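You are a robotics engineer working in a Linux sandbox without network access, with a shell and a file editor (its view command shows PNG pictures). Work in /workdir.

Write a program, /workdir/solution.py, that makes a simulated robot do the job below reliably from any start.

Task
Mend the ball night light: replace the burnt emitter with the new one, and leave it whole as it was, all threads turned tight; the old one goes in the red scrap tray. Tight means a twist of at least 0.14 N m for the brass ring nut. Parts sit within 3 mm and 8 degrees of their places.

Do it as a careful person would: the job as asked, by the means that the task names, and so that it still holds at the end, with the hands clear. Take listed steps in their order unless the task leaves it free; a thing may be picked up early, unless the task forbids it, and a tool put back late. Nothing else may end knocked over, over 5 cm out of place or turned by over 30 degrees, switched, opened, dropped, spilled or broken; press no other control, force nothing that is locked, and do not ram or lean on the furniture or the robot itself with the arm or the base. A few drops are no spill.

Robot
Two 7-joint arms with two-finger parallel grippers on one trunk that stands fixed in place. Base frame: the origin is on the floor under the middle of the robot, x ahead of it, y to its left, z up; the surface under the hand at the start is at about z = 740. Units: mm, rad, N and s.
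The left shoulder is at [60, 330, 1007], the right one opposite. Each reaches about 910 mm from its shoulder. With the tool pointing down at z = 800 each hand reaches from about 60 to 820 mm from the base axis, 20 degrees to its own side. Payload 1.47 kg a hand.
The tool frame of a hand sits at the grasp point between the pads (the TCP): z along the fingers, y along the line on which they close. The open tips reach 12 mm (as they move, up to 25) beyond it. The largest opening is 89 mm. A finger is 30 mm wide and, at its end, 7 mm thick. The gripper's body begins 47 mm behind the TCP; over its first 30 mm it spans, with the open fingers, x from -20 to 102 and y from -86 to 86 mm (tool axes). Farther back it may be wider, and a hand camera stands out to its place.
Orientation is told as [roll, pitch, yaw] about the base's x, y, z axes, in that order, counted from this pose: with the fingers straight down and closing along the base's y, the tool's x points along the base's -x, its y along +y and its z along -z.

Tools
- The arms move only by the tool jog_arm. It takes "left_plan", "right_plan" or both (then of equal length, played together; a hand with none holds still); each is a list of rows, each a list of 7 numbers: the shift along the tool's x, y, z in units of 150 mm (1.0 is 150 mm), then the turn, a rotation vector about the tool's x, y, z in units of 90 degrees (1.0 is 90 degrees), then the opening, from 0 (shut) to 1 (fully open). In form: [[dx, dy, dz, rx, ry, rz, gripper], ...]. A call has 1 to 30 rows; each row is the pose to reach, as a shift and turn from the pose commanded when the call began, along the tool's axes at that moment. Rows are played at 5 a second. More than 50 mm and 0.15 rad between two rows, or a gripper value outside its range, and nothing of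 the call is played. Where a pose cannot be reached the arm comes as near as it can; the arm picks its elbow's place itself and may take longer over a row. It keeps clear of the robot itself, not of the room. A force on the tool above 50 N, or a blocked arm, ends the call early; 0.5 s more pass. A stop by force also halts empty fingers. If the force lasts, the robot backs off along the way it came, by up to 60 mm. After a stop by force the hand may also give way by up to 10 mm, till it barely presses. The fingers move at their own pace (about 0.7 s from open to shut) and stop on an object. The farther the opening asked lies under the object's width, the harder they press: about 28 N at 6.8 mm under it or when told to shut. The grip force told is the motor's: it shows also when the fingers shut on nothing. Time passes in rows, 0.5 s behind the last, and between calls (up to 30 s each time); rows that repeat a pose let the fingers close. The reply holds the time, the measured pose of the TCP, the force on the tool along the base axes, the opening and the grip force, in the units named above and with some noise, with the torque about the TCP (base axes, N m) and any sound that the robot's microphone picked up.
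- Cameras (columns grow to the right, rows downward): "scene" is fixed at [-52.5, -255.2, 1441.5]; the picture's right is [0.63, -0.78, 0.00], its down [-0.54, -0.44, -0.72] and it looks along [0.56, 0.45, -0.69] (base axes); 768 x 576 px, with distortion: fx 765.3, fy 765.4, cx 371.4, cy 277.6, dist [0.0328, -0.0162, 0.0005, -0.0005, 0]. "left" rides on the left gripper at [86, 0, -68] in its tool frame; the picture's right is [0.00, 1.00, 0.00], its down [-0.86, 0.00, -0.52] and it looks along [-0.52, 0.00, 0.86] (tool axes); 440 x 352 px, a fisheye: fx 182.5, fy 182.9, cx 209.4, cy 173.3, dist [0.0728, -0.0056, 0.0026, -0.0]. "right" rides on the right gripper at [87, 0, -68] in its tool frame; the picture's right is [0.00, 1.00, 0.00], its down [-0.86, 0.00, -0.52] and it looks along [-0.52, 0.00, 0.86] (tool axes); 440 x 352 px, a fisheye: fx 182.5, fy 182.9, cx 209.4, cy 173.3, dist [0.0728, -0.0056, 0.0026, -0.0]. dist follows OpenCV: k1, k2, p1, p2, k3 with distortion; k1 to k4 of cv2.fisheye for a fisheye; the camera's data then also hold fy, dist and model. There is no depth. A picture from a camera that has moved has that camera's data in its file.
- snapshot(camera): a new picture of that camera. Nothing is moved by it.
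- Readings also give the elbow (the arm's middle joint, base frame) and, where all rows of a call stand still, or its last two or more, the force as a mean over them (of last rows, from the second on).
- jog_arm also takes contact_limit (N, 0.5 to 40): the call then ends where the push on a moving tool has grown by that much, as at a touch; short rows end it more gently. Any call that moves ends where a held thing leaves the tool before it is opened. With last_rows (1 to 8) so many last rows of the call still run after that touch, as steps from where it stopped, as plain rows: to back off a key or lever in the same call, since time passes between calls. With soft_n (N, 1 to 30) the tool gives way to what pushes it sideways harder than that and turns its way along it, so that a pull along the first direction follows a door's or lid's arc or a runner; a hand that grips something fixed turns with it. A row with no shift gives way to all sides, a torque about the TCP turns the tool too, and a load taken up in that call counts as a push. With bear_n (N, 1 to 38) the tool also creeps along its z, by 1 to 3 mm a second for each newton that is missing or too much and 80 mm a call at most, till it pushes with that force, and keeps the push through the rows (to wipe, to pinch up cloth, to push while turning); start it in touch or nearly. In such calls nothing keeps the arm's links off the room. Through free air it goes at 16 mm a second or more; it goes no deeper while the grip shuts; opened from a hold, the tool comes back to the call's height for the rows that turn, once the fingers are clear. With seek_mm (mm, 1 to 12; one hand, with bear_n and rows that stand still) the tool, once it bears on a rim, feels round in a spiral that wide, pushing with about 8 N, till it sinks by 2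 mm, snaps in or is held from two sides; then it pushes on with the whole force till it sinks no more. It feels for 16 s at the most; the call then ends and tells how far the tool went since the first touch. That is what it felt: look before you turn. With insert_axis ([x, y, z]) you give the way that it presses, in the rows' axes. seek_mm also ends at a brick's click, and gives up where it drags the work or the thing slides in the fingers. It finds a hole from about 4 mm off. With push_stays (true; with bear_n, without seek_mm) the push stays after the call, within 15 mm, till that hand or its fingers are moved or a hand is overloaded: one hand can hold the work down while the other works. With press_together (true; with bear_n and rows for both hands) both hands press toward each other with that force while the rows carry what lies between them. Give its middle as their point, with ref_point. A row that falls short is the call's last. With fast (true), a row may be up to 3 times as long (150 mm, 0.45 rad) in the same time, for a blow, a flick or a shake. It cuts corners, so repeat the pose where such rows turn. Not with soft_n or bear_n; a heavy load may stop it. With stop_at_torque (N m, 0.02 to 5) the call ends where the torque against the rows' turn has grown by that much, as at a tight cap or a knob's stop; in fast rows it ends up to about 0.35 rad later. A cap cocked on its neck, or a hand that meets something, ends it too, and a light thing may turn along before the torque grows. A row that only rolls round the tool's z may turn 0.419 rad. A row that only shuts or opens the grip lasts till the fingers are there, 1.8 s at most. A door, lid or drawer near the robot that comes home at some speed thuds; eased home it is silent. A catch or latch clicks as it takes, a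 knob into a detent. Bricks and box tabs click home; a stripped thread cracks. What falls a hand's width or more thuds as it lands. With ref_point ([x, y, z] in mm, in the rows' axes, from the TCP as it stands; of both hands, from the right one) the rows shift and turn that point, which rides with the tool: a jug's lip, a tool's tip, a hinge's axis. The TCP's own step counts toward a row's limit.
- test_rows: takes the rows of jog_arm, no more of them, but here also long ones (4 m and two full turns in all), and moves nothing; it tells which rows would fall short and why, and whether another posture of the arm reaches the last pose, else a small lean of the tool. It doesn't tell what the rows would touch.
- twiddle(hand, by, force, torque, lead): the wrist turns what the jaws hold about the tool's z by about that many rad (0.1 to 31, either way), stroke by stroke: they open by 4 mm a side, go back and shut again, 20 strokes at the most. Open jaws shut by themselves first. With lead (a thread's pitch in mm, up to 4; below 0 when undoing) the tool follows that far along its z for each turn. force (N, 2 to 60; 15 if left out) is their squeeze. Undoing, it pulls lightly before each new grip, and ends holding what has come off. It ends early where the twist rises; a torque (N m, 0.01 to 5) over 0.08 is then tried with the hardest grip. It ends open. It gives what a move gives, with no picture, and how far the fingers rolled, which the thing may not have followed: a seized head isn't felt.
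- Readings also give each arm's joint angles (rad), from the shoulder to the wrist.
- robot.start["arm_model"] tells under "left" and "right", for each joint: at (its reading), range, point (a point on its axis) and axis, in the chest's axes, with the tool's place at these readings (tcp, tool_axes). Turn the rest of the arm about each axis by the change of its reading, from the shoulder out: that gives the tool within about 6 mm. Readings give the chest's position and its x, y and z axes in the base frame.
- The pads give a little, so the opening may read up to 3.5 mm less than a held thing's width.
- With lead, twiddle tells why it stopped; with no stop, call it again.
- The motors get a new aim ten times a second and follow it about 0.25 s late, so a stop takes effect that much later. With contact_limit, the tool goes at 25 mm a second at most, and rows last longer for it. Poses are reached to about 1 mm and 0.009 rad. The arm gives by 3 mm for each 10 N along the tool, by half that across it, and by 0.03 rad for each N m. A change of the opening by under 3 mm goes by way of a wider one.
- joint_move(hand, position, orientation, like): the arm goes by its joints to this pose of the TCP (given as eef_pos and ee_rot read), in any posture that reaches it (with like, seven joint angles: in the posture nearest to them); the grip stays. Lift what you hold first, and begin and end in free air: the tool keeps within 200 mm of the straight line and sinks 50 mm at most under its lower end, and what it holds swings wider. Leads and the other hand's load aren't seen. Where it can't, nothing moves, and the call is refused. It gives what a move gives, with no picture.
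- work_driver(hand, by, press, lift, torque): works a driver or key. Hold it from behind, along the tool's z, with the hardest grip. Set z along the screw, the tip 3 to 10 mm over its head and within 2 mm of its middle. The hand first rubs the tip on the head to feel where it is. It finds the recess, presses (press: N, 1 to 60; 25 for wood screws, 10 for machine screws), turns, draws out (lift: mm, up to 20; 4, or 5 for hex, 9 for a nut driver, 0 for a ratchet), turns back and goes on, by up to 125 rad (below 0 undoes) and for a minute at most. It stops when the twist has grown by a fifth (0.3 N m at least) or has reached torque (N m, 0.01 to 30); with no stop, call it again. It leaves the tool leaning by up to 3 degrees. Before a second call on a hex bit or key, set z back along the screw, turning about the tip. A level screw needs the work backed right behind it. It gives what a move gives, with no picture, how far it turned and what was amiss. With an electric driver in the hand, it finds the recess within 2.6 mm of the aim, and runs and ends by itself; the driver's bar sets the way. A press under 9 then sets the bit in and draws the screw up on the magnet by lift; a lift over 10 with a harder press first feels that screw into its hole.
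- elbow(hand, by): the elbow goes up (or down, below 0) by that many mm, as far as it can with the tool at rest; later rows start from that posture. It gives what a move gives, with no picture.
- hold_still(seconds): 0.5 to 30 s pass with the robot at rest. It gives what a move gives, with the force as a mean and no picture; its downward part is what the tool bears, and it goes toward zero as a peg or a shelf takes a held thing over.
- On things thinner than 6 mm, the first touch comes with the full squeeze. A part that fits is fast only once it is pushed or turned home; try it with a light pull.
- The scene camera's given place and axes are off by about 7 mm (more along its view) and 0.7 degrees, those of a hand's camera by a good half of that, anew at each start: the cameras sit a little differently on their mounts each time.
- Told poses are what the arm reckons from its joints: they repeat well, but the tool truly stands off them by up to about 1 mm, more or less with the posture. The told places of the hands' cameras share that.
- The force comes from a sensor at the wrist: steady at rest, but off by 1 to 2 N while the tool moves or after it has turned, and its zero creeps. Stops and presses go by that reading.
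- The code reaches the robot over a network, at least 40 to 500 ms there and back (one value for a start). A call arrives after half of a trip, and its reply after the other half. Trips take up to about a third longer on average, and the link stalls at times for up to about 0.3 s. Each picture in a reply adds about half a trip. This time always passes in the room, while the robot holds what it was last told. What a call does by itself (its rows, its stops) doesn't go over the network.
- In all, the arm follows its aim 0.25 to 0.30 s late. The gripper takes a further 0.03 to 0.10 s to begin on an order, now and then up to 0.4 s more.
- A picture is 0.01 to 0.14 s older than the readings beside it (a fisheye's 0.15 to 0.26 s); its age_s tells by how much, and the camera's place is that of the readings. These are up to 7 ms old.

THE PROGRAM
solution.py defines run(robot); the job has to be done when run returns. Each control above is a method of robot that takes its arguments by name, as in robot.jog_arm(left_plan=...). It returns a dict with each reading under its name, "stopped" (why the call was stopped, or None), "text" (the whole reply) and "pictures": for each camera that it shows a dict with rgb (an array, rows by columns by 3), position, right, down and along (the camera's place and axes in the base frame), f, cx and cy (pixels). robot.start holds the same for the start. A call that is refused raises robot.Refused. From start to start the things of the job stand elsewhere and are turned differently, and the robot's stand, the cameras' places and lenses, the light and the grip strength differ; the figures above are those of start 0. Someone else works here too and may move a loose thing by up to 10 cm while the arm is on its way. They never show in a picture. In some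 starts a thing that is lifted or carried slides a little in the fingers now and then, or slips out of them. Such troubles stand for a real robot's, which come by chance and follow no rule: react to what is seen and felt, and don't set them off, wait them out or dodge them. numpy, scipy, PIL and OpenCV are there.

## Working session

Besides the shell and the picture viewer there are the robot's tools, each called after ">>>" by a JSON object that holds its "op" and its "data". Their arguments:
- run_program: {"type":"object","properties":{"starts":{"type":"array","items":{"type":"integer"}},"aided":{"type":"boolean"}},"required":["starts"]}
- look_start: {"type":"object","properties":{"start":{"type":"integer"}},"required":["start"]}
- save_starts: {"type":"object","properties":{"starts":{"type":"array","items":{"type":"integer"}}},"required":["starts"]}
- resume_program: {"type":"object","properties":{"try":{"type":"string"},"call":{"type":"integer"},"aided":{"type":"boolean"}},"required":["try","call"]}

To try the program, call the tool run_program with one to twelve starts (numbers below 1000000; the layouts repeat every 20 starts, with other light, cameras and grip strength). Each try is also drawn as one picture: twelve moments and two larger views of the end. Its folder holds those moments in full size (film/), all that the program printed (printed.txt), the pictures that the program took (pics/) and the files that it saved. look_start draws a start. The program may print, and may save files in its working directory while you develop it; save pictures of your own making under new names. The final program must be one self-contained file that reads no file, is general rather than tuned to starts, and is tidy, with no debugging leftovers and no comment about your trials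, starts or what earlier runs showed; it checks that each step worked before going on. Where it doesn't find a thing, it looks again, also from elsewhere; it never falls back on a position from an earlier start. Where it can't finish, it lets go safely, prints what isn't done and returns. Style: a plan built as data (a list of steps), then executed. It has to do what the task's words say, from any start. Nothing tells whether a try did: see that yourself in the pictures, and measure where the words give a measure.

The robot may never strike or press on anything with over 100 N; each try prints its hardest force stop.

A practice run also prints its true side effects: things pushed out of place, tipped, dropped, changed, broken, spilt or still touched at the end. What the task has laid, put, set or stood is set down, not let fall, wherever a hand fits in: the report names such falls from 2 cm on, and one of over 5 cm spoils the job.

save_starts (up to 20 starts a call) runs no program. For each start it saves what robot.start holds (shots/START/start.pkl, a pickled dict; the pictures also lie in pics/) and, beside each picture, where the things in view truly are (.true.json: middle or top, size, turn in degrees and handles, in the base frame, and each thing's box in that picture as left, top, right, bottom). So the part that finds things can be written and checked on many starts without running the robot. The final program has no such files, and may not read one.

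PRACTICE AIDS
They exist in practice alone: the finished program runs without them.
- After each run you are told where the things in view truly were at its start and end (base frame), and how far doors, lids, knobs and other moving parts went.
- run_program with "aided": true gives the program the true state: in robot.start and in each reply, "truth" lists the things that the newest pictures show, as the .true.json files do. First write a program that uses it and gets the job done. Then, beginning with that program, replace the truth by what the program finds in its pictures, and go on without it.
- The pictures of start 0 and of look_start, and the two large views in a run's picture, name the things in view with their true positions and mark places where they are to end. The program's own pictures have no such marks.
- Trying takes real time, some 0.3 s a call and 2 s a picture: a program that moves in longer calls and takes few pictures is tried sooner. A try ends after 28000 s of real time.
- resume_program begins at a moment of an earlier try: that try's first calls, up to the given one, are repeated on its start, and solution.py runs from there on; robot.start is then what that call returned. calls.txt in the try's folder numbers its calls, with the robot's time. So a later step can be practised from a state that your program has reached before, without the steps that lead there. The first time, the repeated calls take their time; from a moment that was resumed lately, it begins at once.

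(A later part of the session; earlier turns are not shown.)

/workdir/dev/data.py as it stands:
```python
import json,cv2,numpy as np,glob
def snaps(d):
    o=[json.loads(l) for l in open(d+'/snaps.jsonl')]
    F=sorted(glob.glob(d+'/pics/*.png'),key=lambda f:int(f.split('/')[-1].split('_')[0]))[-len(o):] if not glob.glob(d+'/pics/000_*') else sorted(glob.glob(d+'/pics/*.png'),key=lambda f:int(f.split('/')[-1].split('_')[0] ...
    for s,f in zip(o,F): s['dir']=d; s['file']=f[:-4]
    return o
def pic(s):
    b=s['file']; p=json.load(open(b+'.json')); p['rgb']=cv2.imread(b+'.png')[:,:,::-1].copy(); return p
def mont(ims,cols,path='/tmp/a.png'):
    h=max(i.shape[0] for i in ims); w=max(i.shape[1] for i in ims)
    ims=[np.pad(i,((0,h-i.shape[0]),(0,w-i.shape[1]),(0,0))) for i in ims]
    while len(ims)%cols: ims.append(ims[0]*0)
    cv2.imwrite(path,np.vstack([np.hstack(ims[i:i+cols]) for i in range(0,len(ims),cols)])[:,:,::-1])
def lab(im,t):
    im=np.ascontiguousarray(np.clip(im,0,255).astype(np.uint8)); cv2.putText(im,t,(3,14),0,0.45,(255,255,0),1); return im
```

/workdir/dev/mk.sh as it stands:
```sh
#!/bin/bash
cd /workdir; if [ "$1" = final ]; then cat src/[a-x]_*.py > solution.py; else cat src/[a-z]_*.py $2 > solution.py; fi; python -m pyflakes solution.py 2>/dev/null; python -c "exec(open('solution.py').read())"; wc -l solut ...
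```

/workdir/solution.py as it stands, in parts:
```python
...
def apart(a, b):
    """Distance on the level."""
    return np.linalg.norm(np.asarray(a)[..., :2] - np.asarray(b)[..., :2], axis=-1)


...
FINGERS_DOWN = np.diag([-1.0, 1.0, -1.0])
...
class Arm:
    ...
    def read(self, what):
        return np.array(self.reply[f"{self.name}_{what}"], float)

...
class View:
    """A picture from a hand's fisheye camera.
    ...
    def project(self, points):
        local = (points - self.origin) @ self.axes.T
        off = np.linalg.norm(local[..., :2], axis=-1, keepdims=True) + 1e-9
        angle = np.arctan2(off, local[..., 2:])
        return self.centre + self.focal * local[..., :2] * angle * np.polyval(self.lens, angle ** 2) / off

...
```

>>> {"op": "run_program", "data": {"starts": [39,46,70,76,85,86,93,114], "aided": true}}

```text
start 39: the program ran to its end; ended at 268 s after 142 calls; force stops 0; side effects: none; picture: runs/038_start39/film.png
truly, at the start (base frame, mm): night light foot middle [428.0, 118.0, 770.0], turned -69.0 degrees; silver reflector middle [428.0, 118.0, 803.0], turned -69.0 degrees; new emitter middle [360.0, -102.0, 755.0], turned -48.0 degrees; brass ring nut middle [428.0, 118.0, 783.0], turned -69.0 degrees; night light ball middle [428.0, 118.0, 834.0], turned -69.0 degrees; red scrap tray top [481.0, -84.0, 752.0], turned -113.0 degrees; red scrap tray middle [481.0, -84.0, 759.0], turned -113.0 degrees; green project board middle [457.0, 75.0, 748.0], turned -98.0 degrees; night light leaflet middle [750.0, -73.0, 873.0], turned -88.0 degrees
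truly, at the end (base frame, mm): night light foot middle [428.0, 119.0, 770.0], turned -69.0 degrees; frosted lens middle [428.0, 119.0, 802.0], turned -69.0 degrees; silver reflector middle [518.0, 221.0, 765.0], turned 39.0 degrees; new emitter middle [360.0, -102.0, 755.0], turned -48.0 degrees; brass ring nut middle [392.0, 10.0, 756.0], turned 11.0 degrees; night light ball middle [470.0, 225.0, 768.0], turned -55.0 degrees; burnt emitter middle [428.0, 119.0, 793.0], turned -69.0 degrees; red scrap tray top [481.0, -84.0, 752.0], turned -113.0 degrees; green project board middle [457.0, 75.0, 748.0], turned -98.0 degrees; red scrap tray middle [481.0, -84.0, 759.0], turned -113.0 degrees; night light leaflet middle [750.0, -73.0, 873.0], turned -88.0 degrees
[98, 'no grab']
The night light is mended.

start 46: the program ran to its end; ended at 324 s after 178 calls; force stops 0; side effects: none; picture: runs/038_start46/film.png
truly, at the start (base frame, mm): night light foot middle [452.0, 63.0, 770.0], turned -83.0 degrees; silver reflector middle [452.0, 63.0, 803.0], turned -83.0 degrees; new emitter middle [348.0, 91.0, 755.0], turned -104.0 degrees; brass ring nut middle [452.0, 63.0, 783.0], turned -83.0 degrees; night light ball middle [452.0, 63.0, 834.0], turned -83.0 degrees; red scrap tray top [348.0, -105.0, 752.0], turned 160.0 degrees; red scrap tray middle [348.0, -105.0, 759.0], turned 160.0 degrees; green project board middle [420.0, 96.0, 748.0], turned -95.0 degrees; night light leaflet middle [730.0, 28.0, 873.0], turned -78.0 degrees
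truly, at the end (base frame, mm): night light foot middle [452.0, 63.0, 770.0], turned -83.0 degrees; silver reflector middle [521.0, 264.0, 765.0], turned 83.0 degrees; night light ball middle [560.0, 133.0, 760.0], turned 13.0 degrees; red scrap tray top [348.0, -105.0, 752.0], turned 160.0 degrees; green project board middle [420.0, 96.0, 748.0], turned -95.0 degrees; night light leaflet middle [730.0, 28.0, 873.0], turned -78.0 degrees
[98, 98, 'roll', 98]
The night light is mended.

start 70: the program ran to its end; ended at 294 s after 164 calls; force stops 0; side effects: none; picture: runs/038_start70/film.png
truly, at the start (base frame, mm): night light foot middle [436.0, 116.0, 770.0], turned -149.0 degrees; silver reflector middle [436.0, 116.0, 803.0], turned -149.0 degrees; new emitter middle [322.0, -148.0, 747.0], turned -23.0 degrees; brass ring nut middle [436.0, 116.0, 783.0], turned -149.0 degrees; night light ball middle [436.0, 116.0, 834.0], turned -149.0 degrees; red scrap tray top [422.0, -137.0, 752.0], turned 24.0 degrees; red scrap tray middle [422.0, -137.0, 759.0], turned 24.0 degrees; green project board middle [466.0, 88.0, 748.0], turned -90.0 degrees; night light leaflet middle [764.0, -35.0, 873.0], turned -86.0 degrees
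truly, at the end (base frame, mm): night light foot middle [436.0, 116.0, 770.0], turned -148.0 degrees; frosted lens middle [436.0, 117.0, 802.0], turned -148.0 degrees; silver reflector middle [561.0, -19.0, 765.0], turned 60.0 degrees; new emitter middle [322.0, -148.0, 747.0], turned -23.0 degrees; brass ring nut middle [409.0, 4.0, 756.0], turned -68.0 degrees; night light ball middle [477.0, 224.0, 768.0], turned -133.0 degrees; burnt emitter middle [436.0, 116.0, 793.0], turned -148.0 degrees; red scrap tray top [422.0, -137.0, 752.0], turned 24.0 degrees; green project board middle [467.0, 88.0, 748.0], turned -90.0 degrees; night light leaflet middle [764.0, -35.0, 873.0], turned -86.0 degrees; red scrap tray middle [422.0, -137.0, 759.0], turned 24.0 degrees
[98, 98, 'roll', 98]
The night light is mended.

start 76: the program ran to its end; ended at 384 s after 181 calls; force stops 0; side effects: none; picture: runs/038_start76/film.png
truly, at the start (base frame, mm): night light foot middle [533.0, 97.0, 770.0], turned -57.0 degrees; silver reflector middle [533.0, 97.0, 803.0], turned -57.0 degrees; new emitter middle [619.0, 4.0, 755.0], turned -93.0 degrees; brass ring nut middle [533.0, 97.0, 783.0], turned -57.0 degrees; night light ball middle [533.0, 97.0, 834.0], turned -57.0 degrees; red scrap tray top [559.0, -110.0, 752.0], turned -32.0 degrees; red scrap tray middle [559.0, -110.0, 759.0], turned -32.0 degrees; green project board middle [570.0, 90.0, 748.0], turned -85.0 degrees
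truly, at the end (base frame, mm): night light foot middle [533.0, 97.0, 770.0], turned -57.0 degrees; frosted lens middle [533.0, 97.0, 802.0], turned -57.0 degrees; silver reflector middle [633.0, 144.0, 765.0], turned -79.0 degrees; new emitter middle [619.0, 4.0, 755.0], turned -93.0 degrees; brass ring nut middle [489.0, 205.0, 756.0], turned 47.0 degrees; night light ball middle [566.0, 257.0, 767.0], turned 69.0 degrees; burnt emitter middle [533.0, 97.0, 793.0], turned -57.0 degrees; red scrap tray top [559.0, -110.0, 752.0], turned -32.0 degrees; green project board middle [570.0, 90.0, 748.0], turned -85.0 degrees; red scrap tray middle [559.0, -110.0, 759.0], turned -32.0 degrees; night light leaflet middle [893.0, 15.0, 873.0], turned -104.0 degrees
[98, 98, 'no grab']
The night light is mended.

start 85: the program ran to its end; ended at 321 s after 157 calls; force stops 0; side effects: none; picture: runs/038_start85/film.png
truly, at the start (base frame, mm): night light foot middle [408.0, 99.0, 770.0], turned -109.0 degrees; silver reflector middle [408.0, 99.0, 803.0], turned -109.0 degrees; new emitter middle [316.0, -144.0, 755.0], turned -91.0 degrees; brass ring nut middle [408.0, 99.0, 783.0], turned -109.0 degrees; night light ball middle [408.0, 99.0, 834.0], turned -109.0 degrees; red scrap tray top [416.0, -34.0, 752.0], turned 139.0 degrees; red scrap tray middle [416.0, -34.0, 759.0], turned 139.0 degrees; night light leaflet middle [706.0, 143.0, 873.0], turned -78.0 degrees; green project board middle [379.0, 62.0, 748.0], turned -91.0 degrees
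truly, at the end (base frame, mm): night light foot middle [408.0, 99.0, 770.0], turned -109.0 degrees; frosted lens middle [408.0, 99.0, 802.0], turned -109.0 degrees; silver reflector middle [588.0, 181.0, 765.0], turned -72.0 degrees; new emitter middle [316.0, -144.0, 755.0], turned -91.0 degrees; brass ring nut middle [378.0, 210.0, 756.0], turned -4.0 degrees; night light ball middle [320.0, 23.0, 768.0], turned -125.0 degrees; burnt emitter middle [408.0, 99.0, 793.0], turned -109.0 degrees; red scrap tray top [416.0, -34.0, 752.0], turned 139.0 degrees; night light leaflet middle [714.0, 143.0, 873.0], turned -79.0 degrees; green project board middle [379.0, 62.0, 748.0], turned -91.0 degrees; red scrap tray middle [416.0, -34.0, 759.0], turned 139.0 degrees
[0, 40, 'no grab']
The night light is mended.

start 86: the program ran to its end; ended at 238 s after 142 calls; force stops 0; side effects: none; picture: runs/038_start86/film.png
truly, at the start (base frame, mm): night light foot middle [452.0, 63.0, 770.0], turned -83.0 degrees; silver reflector middle [452.0, 63.0, 803.0], turned -83.0 degrees; new emitter middle [348.0, 91.0, 755.0], turned -104.0 degrees; brass ring nut middle [452.0, 63.0, 783.0], turned -83.0 degrees; night light ball middle [452.0, 63.0, 834.0], turned -83.0 degrees; red scrap tray top [348.0, -105.0, 752.0], turned 160.0 degrees; green project board middle [420.0, 96.0, 748.0], turned -95.0 degrees; red scrap tray middle [348.0, -105.0, 759.0], turned 160.0 degrees; night light leaflet middle [730.0, 28.0, 873.0], turned -78.0 degrees
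truly, at the end (base frame, mm): night light foot middle [453.0, 64.0, 770.0], turned -84.0 degrees; frosted lens middle [453.0, 64.0, 802.0], turned -84.0 degrees; silver reflector middle [366.0, 143.0, 767.0], turned -114.0 degrees; new emitter middle [347.0, 91.0, 755.0], turned -104.0 degrees; brass ring nut middle [357.0, 0.0, 756.0], turned -13.0 degrees; night light ball middle [486.0, 173.0, 768.0], turned -69.0 degrees; burnt emitter middle [453.0, 64.0, 793.0], turned -84.0 degrees; red scrap tray top [348.0, -105.0, 752.0], turned 160.0 degrees; green project board middle [420.0, 96.0, 748.0], turned -95.0 degrees; red scrap tray middle [348.0, -105.0, 759.0], turned 160.0 degrees; night light leaflet middle [730.0, 28.0, 873.0], turned -78.0 degrees
[0, 147, 'stopped in row 6 (left hand): the held thing left the tool; ']
The night light is mended.

start 93: the program ran to its end; ended at 358 s after 205 calls; force stops 0; side effects: night hood is still touched; picture: runs/038_start93/film.png
truly, at the start (base frame, mm): night light foot middle [442.0, 135.0, 770.0], turned -72.0 degrees; silver reflector middle [442.0, 135.0, 803.0], turned -72.0 degrees; new emitter middle [298.0, 65.0, 747.0], turned 176.0 degrees; brass ring nut middle [442.0, 135.0, 783.0], turned -72.0 degrees; night light ball middle [442.0, 135.0, 834.0], turned -72.0 degrees; red scrap tray top [408.0, -99.0, 752.0], turned -179.0 degrees; red scrap tray middle [408.0, -99.0, 759.0], turned -179.0 degrees; green project board middle [473.0, 124.0, 748.0], turned -90.0 degrees; night light leaflet middle [743.0, 87.0, 873.0], turned -100.0 degrees
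truly, at the end (base frame, mm): night light foot middle [442.0, 135.0, 770.0], turned -72.0 degrees; frosted lens middle [442.0, 135.0, 802.0], turned -72.0 degrees; silver reflector middle [503.0, 350.0, 784.0], turned -48.0 degrees; new emitter middle [298.0, 65.0, 747.0], turned 176.0 degrees; brass ring nut middle [414.0, 24.0, 756.0], turned 9.0 degrees; night light ball middle [480.0, 243.0, 768.0], turned -56.0 degrees; burnt emitter middle [442.0, 135.0, 793.0], turned -72.0 degrees; red scrap tray top [408.0, -99.0, 752.0], turned -179.0 degrees; green project board middle [473.0, 124.0, 748.0], turned -90.0 degrees; night light leaflet middle [743.0, 87.0, 873.0], turned -100.0 degrees
[0, 0, 147, 98, 'nothing is felt under the hand']
The night light is mended.

start 114: the program ran to its end; ended at 240 s after 144 calls; force stops 0; side effects: none; picture: runs/038_start114/film.png
truly, at the start (base frame, mm): night light foot middle [371.0, 16.0, 770.0], turned -112.0 degrees; silver reflector middle [371.0, 16.0, 803.0], turned -112.0 degrees; new emitter middle [243.0, -191.0, 747.0], turned 16.0 degrees; brass ring nut middle [371.0, 16.0, 783.0], turned -112.0 degrees; night light ball middle [371.0, 16.0, 834.0], turned -112.0 degrees; red scrap tray top [521.0, -29.0, 752.0], turned -46.0 degrees; night light leaflet middle [723.0, -46.0, 873.0], turned -87.0 degrees; green project board middle [412.0, 8.0, 748.0], turned -90.0 degrees; red scrap tray middle [521.0, -29.0, 759.0], turned -46.0 degrees
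truly, at the end (base frame, mm): night light foot middle [372.0, 16.0, 770.0], turned -112.0 degrees; frosted lens middle [372.0, 16.0, 802.0], turned -112.0 degrees; silver reflector middle [426.0, 148.0, 765.0], turned -6.0 degrees; new emitter middle [243.0, -191.0, 747.0], turned 16.0 degrees; brass ring nut middle [354.0, -98.0, 756.0], turned -31.0 degrees; night light ball middle [443.0, 106.0, 768.0], turned -97.0 degrees; burnt emitter middle [372.0, 16.0, 793.0], turned -112.0 degrees; green project board middle [412.0, 8.0, 748.0], turned -90.0 degrees; red scrap tray middle [521.0, -29.0, 759.0], turned -46.0 degrees; night light leaflet middle [723.0, -46.0, 873.0], turned -87.0 degrees
[147, 'no grab']
The night light is mended.
```

```bash
cd /workdir && dev/mk.sh final; cat > dev/e50.py <<'E'
import json,sys,glob,pickle
sys.path.insert(0,'/workdir/dev')
import data
exec(open('/workdir/solution.py').read())
def samples(tags,runs='038'):
    for d in sorted(glob.glob(f'/workdir/runs/{runs}_*')):
        last={}
        for s in data.snaps(d):
            if s['tag'] not in tags or 'file' not in s or 'reflector' not in s['seen']: continue
            t=s['T']['reflector']
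            if t[4]<30 or t[2]>775: continue
            if s['tag']=='Xclose':
                if 'c' in last and apart(last['c'],t)<8 and last['c'][4]==t[4]: continue
                last['c']=t
            p=data.pic(s); axes=Rotation.from_euler('xyz',s['rot']).as_matrix()@FINGERS_DOWN
            yield s,t,View(p,np.array(s['tcp']),axes,s['w'],np.array(s['mount']))
def crop(v,t,h=40,k=2.5):
    c=v.project(np.array(t[:3],float)).astype(int); im=np.pad(v.picture['rgb'],((h,h),(h,h),(0,0)))[c[1]:c[1]+2*h,c[0]:c[0]+2*h]
    return cv2.resize((255*(im/255)**.8).astype(np.uint8),None,fx=k,fy=k,interpolation=cv2.INTER_CUBIC),lambda P:((v.project(P)-c+h+.5)*k).astype(np.int32)
if __name__=='__main__':
    data.mont([data.lab(crop(v,t)[0],'%s:%d %d'%(s['dir'].split('start')[1],s['k'],t[4])) for s,t,v in samples(['Xclose'])][:21],7)
E
python dev/e50.py; for s in 46 70 93; do sed -n '/## spot/,/Xhigh/p' runs/038_start$s/log.txt | grep -v 'look_at' | cut -c1-175 | sed 's/topple\/set_down\///'| head -8; done
```

```text
1221 solution.py
## spot [500. 270. 748.] 11.218825766514598
163 lower/travel  l t294.6 370.2,150,864.2 r 0,0,2.473 F -0.2,-0.1,-0.3 Tz -0.01 w 30.8 g 22.3 j7 0.3,-0.2,0.2,2.6,0.1,0.8,-0.2  
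164 lower/travel  l t298.2 489.8,271.4,863.9 r -0.002,1.107,3.004 F 0.4,-0.7,-1.8 Tz 0.09 w 30.8 g 22.7 j7 -0.5,0.5,0.7,2.9,0.1,-1.3,-0.3  
165 lower/touch_down/descend  l t302.3 489.8,271.3,783.9 r -0.003,1.105,3.002 F 0.4,0,-0.5 Tz -0.01 w 30.8 g 23.0 j7 -0.4,0.9,0.5,2.8,-0.0,-1.5,-0.4 {'contact_
166 lower/touch_down  l t304.9 490.2,271.4,772.6 r -0.003,1.105,3.002 F 0.4,0,0.3 Tz -0.01 w 30.8 g 22.9 j7 -0.4,1.0,0.5,2.7,-0.0,-1.5,-0.4 {'contact_limit': 2
    # touch_down  [490.4 271.3 772. ] -> 0.62
167 release  l t306 490.2,271.4,772.6 r -0.003,1.105,3.002 F 0.1,0.1,0 Tz -0.02 w 50.0 g 0.1 j7 -0.4,1.0,0.5,2.7,-0.0,-1.5,-0.4  
## spot [540. -10. 748.] 12.116170959392662
149 lower/travel  l t266.8 502.9,29.5,864.7 r 0,0,1.405 F -0.3,-0.2,0 Tz -0.01 w 30.7 g 21.6 j7 0.4,0.3,0.2,1.9,-0.1,0.9,-1.1  
150 lower/travel  l t270.8 531.5,-4.1,863.8 r -0.005,1.101,2.52 F 0.1,-0.3,-0.3 Tz 0.04 w 30.7 g 21.7 j7 0.5,0.5,0.1,2.5,0.0,-0.9,-0.1  
151 lower/touch_down/descend  l t275.1 532.5,-4.1,784.1 r -0.005,1.101,2.518 F -0.1,-0.1,-0.3 Tz 0.01 w 30.7 g 21.5 j7 0.5,0.8,0.1,2.3,0.0,-1.1,-0.1 {'contact_
152 lower/touch_down  l t277.8 532.2,-4.5,772.4 r -0.005,1.101,2.52 F 0.1,0,0.1 Tz -0.02 w 30.7 g 21.7 j7 0.5,0.9,0.1,2.3,0.0,-1.1,-0.1 {'contact_limit': 2} ['
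    # touch_down  [532.1  -4.3 771.8] -> 0.57
153 release  l t278.9 532.1,-4.4,772.3 r -0.005,1.101,2.52 F 0.1,0.1,-0.2 Tz -0.02 w 49.9 g 0.2 j7 0.5,0.9,0.1,2.3,0.0,-1.1,-0.1  
## spot [500. 350. 748.] 16.688796625554446
195 lower/travel  l t338.8 508.3,39.4,863.6 r 0,0.003,0.422 F 0,0.1,-0.1 Tz 0.0 w 30.8 g 17.3 j7 0.5,0.3,0.1,1.9,-0.0,0.9,-2.1  
196 lower/travel  l t345.3 489.3,349.2,865.3 r 0,1.093,-3.094 F -3.4,-2.2,-5.9 Tz 0.29 w 30.8 g 17.0 j7 0.8,-0.2,-0.9,2.8,-3.1,0.6,2.9  
197 lower/touch_down/descend  l t348.8 490.7,349.6,803.2 r -0.01,1.091,-3.101 F 0.2,0.3,-0.2 Tz -0.03 w 30.8 g 16.9 j7 1.3,-1.3,-1.9,2.8,-3.1,0.9,1.6 {'contact
198 lower/touch_down/descend  l t350.4 490.8,349.6,803.3 r -0.012,1.093,-3.103 F 0.1,0.1,-0.2 Tz 0.0 w 30.8 g 16.7 j7 1.3,-1.3,-1.9,2.8,-3.1,0.9,1.6  
199 lower/touch_down/descend  l t351.5 490.9,349.4,800.3 r -0.01,1.082,-3.101 F -0.2,0,-0.3 Tz 0.0 w 30.8 g 17.1 j7 1.3,-1.3,-1.9,2.8,-3.1,0.9,1.6 {'contact_li
200 lower/touch_down/descend  l t353.2 490.9,349.4,800.3 r -0.01,1.084,-3.101 F -0.1,0,-0.2 Tz -0.01 w 30.8 g 17.6 j7 1.3,-1.3,-1.9,2.8,-3.1,0.9,1.6  
201 lower/touch_down/descend  l t354.2 491.1,349.1,797.5 r -0.012,1.082,-3.103 F 0,-0.2,-0.2 Tz 0.03 w 30.8 g 17.5 j7 1.3,-1.3,-2.0,2.8,-3.1,0.9,1.6 {'contact_
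```

```bash
cd /workdir && dev/mk.sh final; cmp solution.py dev/final_037.py && echo same; wc -l solution.py; ls
```

```text
1221 solution.py
same
1221 solution.py
dev
pics
runs
shots
solution.py
src
start0
```

```bash
cd /workdir && sed -n 1,420p solution.py
```

```text
"""Mend the ball night light: take it apart, change the emitter, and put it together again.

The left arm does the work and finds everything with its own camera. Lengths are in mm, in the
base frame; the place of a part is the middle of its underside.
"""
from contextlib import suppress
from dataclasses import dataclass
from itertools import chain, product

import cv2
import numpy as np
from scipy.ndimage import distance_transform_edt, gaussian_filter1d
from scipy.optimize import least_squares
from scipy.spatial.transform import Rotation

TABLE = 740.0
BOARD = TABLE + 8
BOARD_HALF = np.array([280.0, 120.0])
TRAY_FLOOR, TRAY_RIM = BOARD + 4, BOARD + 22
TRAY_HALF = np.array([45.0, 35.0])
UP = np.array([0.0, 0.0, 1.0])
QUARTER = np.pi / 2


class Trouble(Exception):
    """A step has not worked."""


class OutOfReach(Trouble):
    """The arm has fallen short of a pose."""


def unit(v):
    return v / np.linalg.norm(v, axis=-1, keepdims=True)


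def toward(angle):
    return np.stack([np.cos(angle), np.sin(angle)], -1)


def circle(count):
    return toward(np.arange(count) * 2 * np.pi / count)


def wrap(angle, period=2 * np.pi):
    return (angle + period / 2) % period - period / 2


def at(place, z):
    """The place (or places) at another height."""
    xy = np.asarray(place, float)[..., :2]
    return np.concatenate([xy, np.full_like(xy[..., :1], z)], -1)


def apart(a, b):
    """Distance on the level."""
    return np.linalg.norm(np.asarray(a)[..., :2] - np.asarray(b)[..., :2], axis=-1)


@dataclass(frozen=True)
class Part:
    name: str
    colour: str
    rings: tuple            # its outline, as (radius, height) pairs
    height: float
    seat: float             # height of its underside over the board when it is on the lamp
    width: float = 0        # where the fingers take it
    hold: float = 0         # height of the TCP over its underside when it is held
    likeness: float = 0.7   # share of its outline that a picture has to show

    @property
    def radius(self):
        return max(radius for radius, _ in self.rings)

    def points(self, place):
        return np.vstack([at(radius * circle(72), z) for radius, z in self.rings]) + place


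BALL_MIDDLE = 19.5
SPHERE = tuple((20 * np.cos(a), BALL_MIDDLE + 20 * np.sin(a)) for a in np.linspace(-1.25, QUARTER, 24))
FOOT = Part("foot", "blue", ((49.7, 3), (49.7, 13), (48.2, 14.5)), 44, 0)
BURNT = Part("burnt emitter", "grey", ((12, 8), (12, 10)), 15, 38, 24, 28.5, likeness=0.55)
NEW = Part("new emitter", "grey", ((12, 8), (12, 10)), 15, 38, 24, 28.5, likeness=0.35)
LENS = Part("lens", "grey", ((11, 0), (11, 9)), 12, 48, 22, 27.5, likeness=0.55)
REFLECTOR = Part("reflector", "grey", ((19.8, 0), (19.8, 2), (15.5, 28.3)), 38, 36, 32, 30)
NUT = Part("ring nut", "yellow", ((25.8, 3), (25.8, 13.5)), 16, 27, 52, 25)
BALL = Part("ball", "grey", SPHERE, 39.5, 65.5, 40, 33)


# ---------------------------------------------------------------------------- moving

FINGERS_DOWN = np.diag([-1.0, 1.0, -1.0])
WIDE_OPEN = 89.0
TIP = 25.2                              # how far the tips of nearly shut fingers stand beyond the TCP
MOST_LEAN = 0.7                         # rad
GIVE = np.array([0.15, 0.15, 0.35])     # mm for each N on the tool


def tip_reach(opening):
    """How far the fingertips stand beyond the TCP."""
    return np.interp(opening, [24, 40, 60, 75, WIDE_OPEN], [TIP, 24.2, 21.1, 17.2, 12])


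def hand_blocks(opening):
    """The hand's shape in tool axes, as blocks: x from, x to, |y| from, |y| to, z of the lower end."""
    half, tip = opening / 2, tip_reach(opening)
    return np.array([(-15, 15, half, half + 9, tip),            # fingertips
                     (-15, 15, half, half + 18, tip - 14),      # backs of the fingers
                     (-20, 20, half, half + 35, tip - 37),      # finger joints
                     (-20, 20, 15, 80, tip - 52),               # linkage
                     (-40, 40, 0, 50, -47),                     # palm
                     (40, 104, 0, 35, -47)])                    # camera


def clearance(points, tcp, axes, opening):
    """The least gap between the hand and the points. Heights are known best, so their gaps count triple."""
    x, y, z = ((points - tcp) @ axes).T[..., None]
    x0, x1, y0, y1, lower_end = hand_blocks(opening).T
    return np.max([x0 - x, x - x1, y0 - abs(y), abs(y) - y1, 3 * (z - lower_end)], axis=0).min(initial=100)


def tool_axes(yaw, lean=(0, 0)):
    """The tool's axes, turned about the vertical and then leaned by a level rotation vector."""
    turn = Rotation.from_rotvec([*lean, 0]) * Rotation.from_rotvec(yaw * UP)
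    return turn.as_matrix() @ FINGERS_DOWN


class Arm:
    """One arm. It keeps track of the pose last commanded, since rows are counted from there."""

    def __init__(self, robot, name):
        self.robot, self.name, self.reply = robot, name, robot.start
        self.side = 1 if name == "left" else -1
        self.model = robot.start["arm_model"][name]
        self.chest = np.array(robot.start["chest position"])
        self.shoulder = self.chest + self.model["point"][0]
        self.opening = self.width
        self.snaps_heard = 0
        self.zero_force, self.zero_twist = np.zeros(3), 0.0
        self.adopt_reading()

    def read(self, what):
        return np.array(self.reply[f"{self.name}_{what}"], float)

    @property
    def position(self):
        return self.read("eef_pos")

    @property
    def axes(self):
        return Rotation.from_euler("xyz", self.read("ee_rot")).as_matrix() @ FINGERS_DOWN

    @property
    def width(self):
        return float(self.read("grip_width"))

    @property
    def force(self):
        return self.read("ft_force") - self.zero_force

    @property
    def twist(self):
        return self.read("wrist_torque")[2] - self.zero_twist

    def tare(self):
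        """Count loads from the present reading, since the sensor's zero shifts as the wrist turns."""
        self.zero_force, self.zero_twist = self.read("ft_force"), self.read("wrist_torque")[2]

    def call(self, control, **arguments):
        """Run a control and tell why it stopped early, if it did."""
        self.reply = getattr(self.robot, control)(**arguments)
        self.snaps_heard += "snap" in self.reply["text"]
        return self.reply.get("stopped")

    def bearing(self, place):
        return np.arctan2(place[1] - self.shoulder[1], place[0] - self.shoulder[0])

    def within(self, reach, place):
        """The place, drawn toward the shoulder till it lies within that reach."""
        return place - at(max(apart(place, self.shoulder) - reach, 0) * toward(self.bearing(place)), 0)

    def yaw_at(self, place, wind):
        """The yaw over a place at which the wrist is wound so far from its lower stop."""
        return self.bearing(place) + self.side * wind

    def outward(self, place, angle):
        """The lean over a place that points the fingers away from the shoulder by an angle."""
        return angle * toward(self.bearing(place) - QUARTER)

    def lean_at(self, place):
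        """How the fingers have to lean outward to reach a place; not at all within about 700 mm."""
        excess = apart(place, self.shoulder) + 0.3 * max(place[2] - 890, 0) - 700
        return self.outward(place, np.clip(excess / 220, 0, MOST_LEAN))

    @property
    def wind(self):
        return self.read("joint angles")[6] + np.pi

    @property
    def cramped(self):
        return abs(self.read("joint angles")[:6:2]).max() > 2.6

    def adopt_reading(self):
        """Take the measured pose for the commanded one, after the robot has steered by itself."""
        turn = Rotation.from_euler("xyz", self.read("ee_rot"))
        about = self.yaw_at(self.position, self.wind)
        self.aim = self.position
        self.lean = unit(np.cross(UP, turn.apply(UP)) + 1e-12)[:2] * np.arccos(min(turn.apply(UP)[2], 1))
        self.yaw = about + wrap((Rotation.from_rotvec([*-self.lean, 0]) * turn).as_rotvec()[2] - about)

    def jog(self, to=None, yaw=None, lean=None, opening=None, step=45.0, turn=0.4, rest=0, **guards):
        """Go straight to a pose in rows of at most that step and turn; tell why it stopped early."""
        self.opening = self.opening if opening is None else min(opening, WIDE_OPEN)
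        start = np.r_[self.aim, self.yaw, self.lean]
        goal = np.r_[self.aim if to is None else to, self.yaw if yaw is None else yaw,
                     self.lean if lean is None else lean]
        way = goal - start
        if np.delete(way, 3).any():
            turn = min(turn, 0.14)
        need = max(np.linalg.norm(way[:3]) / step, (abs(way[3]) + np.linalg.norm(way[4:])) / turn, 1)
        poses = [*np.linspace(start, goal, int(np.ceil(need)) + 1)[1:], *[goal] * rest]
        for first in range(0, len(poses), 30):
            batch, axes = poses[first:first + 30], tool_axes(self.yaw, self.lean)
            rows = [np.r_[(pose[:3] - self.aim) @ axes / 150,
                          Rotation.from_matrix(axes.T @ tool_axes(pose[3], pose[4:])).as_rotvec() / QUARTER,
                          self.opening / WIDE_OPEN].tolist() for pose in batch]
            stopped = self.call("jog_arm", **{f"{self.name}_plan": rows}, **guards)
            self.aim, self.yaw, self.lean = batch[-1][:3].copy(), batch[-1][3], batch[-1][4:]
            if stopped or "bear_n" in guards:
                self.adopt_reading()
                return stopped
        return None

    def move(self, to=None, yaw=None, lean=None, **how):
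        """A move that has to arrive."""
        for _ in range(3):
            stopped = self.jog(to, yaw, lean, **how)
            to, yaw, lean = self.aim, self.yaw, self.lean
            if not stopped and np.linalg.norm(self.position - to) > 2.5:
                stopped = self.jog(rest=4)
            if stopped:
                raise Trouble(stopped)
            self.adopt_reading()
            if np.linalg.norm(self.aim - to) <= 2.5 and np.linalg.norm([self.yaw - yaw, *self.lean - lean]) < 0.05:
                # The joints stick a little, so a reading only nudges what is known of the command.
                pose = 0.75 * np.r_[to, yaw, lean] + 0.25 * np.r_[self.aim, self.yaw, self.lean]
                self.aim, self.yaw, self.lean = pose[:3], pose[3], pose[4:]
                return
        raise OutOfReach(f"the {self.name} arm does not reach {np.round(to)}")

    def descend(self, to):
        """Go down to a place where nothing should be in the way."""
        self.move(to, step=5, rest=1, contact_limit=4)

    def touch_down(self, expected):
        """Feel downward for a touch, and tell how far above the expected place it came."""
        width, above = self.width, np.inf
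        with suppress(Trouble):     # it may come early
            self.descend(expected + 12 * UP)
        self.tare()
        for _ in range(4):
            if self.width < width - 4:
                raise Trouble("the part has slipped out")
            if not self.jog(expected - 7 * UP, step=1.5, contact_limit=2):
                raise Trouble("nothing is felt under the hand")
            before, above = above, self.position[2] - expected[2]
            if above < 2 or above > before - 1:     # an early touch counts only if it comes twice
                break
        return above

    def press(self, force):
        """Bear down for a moment, then ease off."""
        self.jog(rest=9, bear_n=force + max(float(self.zero_force[2]), 0))
        self.aim = self.position - GIVE * self.force
        self.jog(self.position)

    def change_posture(self, position, turn, joints):
        self.call("joint_move", hand=self.name, position=position.tolist(),
                  orientation=turn.as_euler("xyz").tolist(), like=joints.tolist())
        self.adopt_reading()

    def square_up(self, position, wind):
        """Go to a position in the posture that leaves the shoulder's joints the most room."""
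        joints = np.array([-self.bearing(position) - 0.4, 0.4, 0.5, 1.7, -0.2, 1.2, wind - np.pi])
        with suppress(self.robot.Refused):
            self.change_posture(position, Rotation.from_rotvec(self.yaw_at(position, wind) * UP), joints)

    def raise_forearm(self, angle):
        """Lift the hand by the elbow joint alone, so that the upper arm stays where it is."""
        joints = np.array(self.model["at"]) - angle * np.eye(7)[3]
        turn = Rotation.from_rotvec(-angle * np.array(self.model["axis"][3]))
        elbow = np.array(self.model["point"][3])
        position = self.chest + elbow + turn.apply(self.model["tcp"] - elbow)
        level = Rotation.from_euler("xyz", self.robot.start[f"{self.name}_ee_rot"])
        self.change_posture(position, turn * level, joints)


# ---------------------------------------------------------------------------- seeing

# Tests on log R/G and log B/G, counted from the board's green; that cancels light and colour cast.
COLOURS = {
    "green": lambda r, b: (r < 0.2) & (b < 0.2) & (b > -0.4),
    "blue": lambda r, b: (r < 0.55) & (b > 0.32),
    "red": lambda r, b: (r > 0.6) & (r + b > 0.76),
    "yellow": lambda r, b: (r > 0.25) & (b < -0.38),
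    "grey": lambda r, b: (r > 0.1) & (r < 0.6) & (abs(b + 0.13 * r - 0.22) < 0.12),
}


class View:
    """A picture from a hand's fisheye camera.

    The mount says how the camera sits on the hand: its offset from the TCP and its small turn
    against the told axes, both in camera axes, and the relative error of its focal length.
    """

    def __init__(self, picture, tcp, hand_axes, opening, mount):
        self.picture, self.tcp = picture, tcp
        self.rgb = picture["rgb"].astype(np.float32)
        self.told_axes = Rotation.from_matrix([picture[k] for k in ("right", "down", "along")]).as_matrix()
        self.centre = np.array([picture["cx"], picture["cy"]])
        self.lens = [*picture["dist"][::-1], 1]
        self.set_mount(mount)
        self.smooth = cv2.GaussianBlur(self.rgb, None, 0.9)
        hues = self.hue(self.smooth[::3, ::3]).reshape(-1, 2)
        greens = hues[(hues[:, 0] < -0.14) & (hues[:, 1] < -0.07)]
        self.green = np.median(greens, axis=0) if len(greens) > 100 else np.float32([-0.32, -0.22])
        self.free = np.zeros(self.rgb.shape[:2], np.uint8)
        cv2.circle(self.free, self.centre.astype(int).tolist(), int(1.17 * picture["f"]), 1, -1)
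        for x0, x1, y0, y1, z in hand_blocks(opening)[:-1]:
            block = np.mgrid[x0:x1:3j, y0:y1:3j, -50:z:3j].reshape(3, -1).T
            for side in (1, -1):
                pixels = self.project(tcp + block * [1, side, 1] @ hand_axes.T)
                cv2.fillConvexPoly(self.free, cv2.convexHull(pixels.astype(np.int32)), 0)

    def set_mount(self, mount):
        self.origin = self.tcp + mount[:3] @ self.told_axes
        self.axes = Rotation.from_rotvec(mount[3:6]).as_matrix() @ self.told_axes
        self.focal = (1 + mount[6]) * np.array([self.picture["f"], self.picture["fy"]])

    def project(self, points):
        local = (points - self.origin) @ self.axes.T
        off = np.linalg.norm(local[..., :2], axis=-1, keepdims=True) + 1e-9
        angle = np.arctan2(off, local[..., 2:])
        return self.centre + self.focal * local[..., :2] * angle * np.polyval(self.lens, angle ** 2) / off

    def rays(self, pixels):
        plane = (pixels - self.centre) / self.focal
        angle = off = np.linalg.norm(plane, axis=-1, keepdims=True) + 1e-9
        for _ in range(6):
            angle = off / np.polyval(self.lens, angle ** 2)
        return np.hstack([plane * np.sin(angle) / off, np.cos(angle)]) @ self.axes

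    def sample(self, points, image=None):
        """The colours at an array of points, and which of them are in sight past the hand."""
        shape = points.shape[:-1]
        pixels = self.project(points).astype(np.float32).reshape(shape[0], -1, 2)
        colours = cv2.remap(self.rgb if image is None else image, pixels, None, cv2.INTER_CUBIC).clip(0)
        return colours.reshape(*shape, 3), cv2.remap(self.free, pixels, None, cv2.INTER_NEAREST).reshape(shape) > 0

    @staticmethod
    def hue(colours):
        return np.log((colours[..., ::2] + 2) / (colours[..., 1:2] + 2))

    def shows(self, colour, points):
        """Which of the points are seen in that colour."""
        colours, in_sight = self.sample(points, self.smooth)
        return in_sight & COLOURS[colour](*np.moveaxis(self.hue(colours) - self.green, -1, 0))


class Outline:
    """The outline that a convex cloud of points shows in a view, in a plane across the line of sight."""

    def __init__(self, view, cloud):
        self.view, self.middle = view, cloud.mean(axis=0)
        self.range = np.linalg.norm(self.middle - view.origin)
        self.pixel = self.range / view.focal[0]
        self.sight = unit(self.middle - view.origin)
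        across = unit(np.cross(view.axes[1], self.sight))
        self.plane = np.array([across, np.cross(self.sight, across)])
        self.hull = cv2.convexHull(self.pierce(cloud - view.origin).astype(np.float32), returnPoints=False)
        self.corners = self.pierce(cloud[self.hull[:, 0]] - view.origin)

    def pierce(self, rays):
        return self.range * (rays @ self.plane.T) / (rays @ self.sight).clip(1e-6)[:, None]

    def outside(self, rays):
        """By how many mm each ray passes outside."""
        normals = circle(120).T
        return (self.pierce(rays) @ normals - (self.corners @ normals).max(axis=0)).max(axis=1)

    def trace(self, count=60):
        """Points spread evenly along it, with the directions along it and outward."""
        loop = np.vstack([self.corners, self.corners[:1]])
        run = np.r_[0, np.cumsum(np.linalg.norm(np.diff(loop, axis=0), axis=1))]
        points = np.column_stack([np.interp(np.arange(count) * run[-1] / count, run, c) for c in loop.T])
        along = unit(np.roll(points, -1, axis=0) - np.roll(points, 1, axis=0))
        return self.middle + points @ self.plane, along @ self.plane, along[:, ::-1] * [1, -1] @ self.plane


@dataclass
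class Edges:
    """Where an outline was found in a picture."""
    pixels: np.ndarray
    strength: np.ndarray
    match: float        # share of the visible outline that lies on a clear edge


ANY_CONTRAST = np.array([[0.25, 0.5, 0.25], [2, -2, 0], [0, -1.5, 1.5]])
BLUE_TO_GREEN = np.array([0.125, 1.75, -1.375])


def find_edges(view, cloud, play, covers=(), blue=False):
    """Slide the cloud's outline by up to `play` mm onto the picture's edges; None if out of sight."""
    outline = Outline(view, cloud)
    points, along, outward = outline.trace()
    shown = view.sample(points)[1] & view.sample(points + 2 * outline.pixel * outward)[1]
    for cover in covers:
        shown &= Outline(view, cover).outside(points - view.origin) > 2
    if shown.mean() < 0.3:
```

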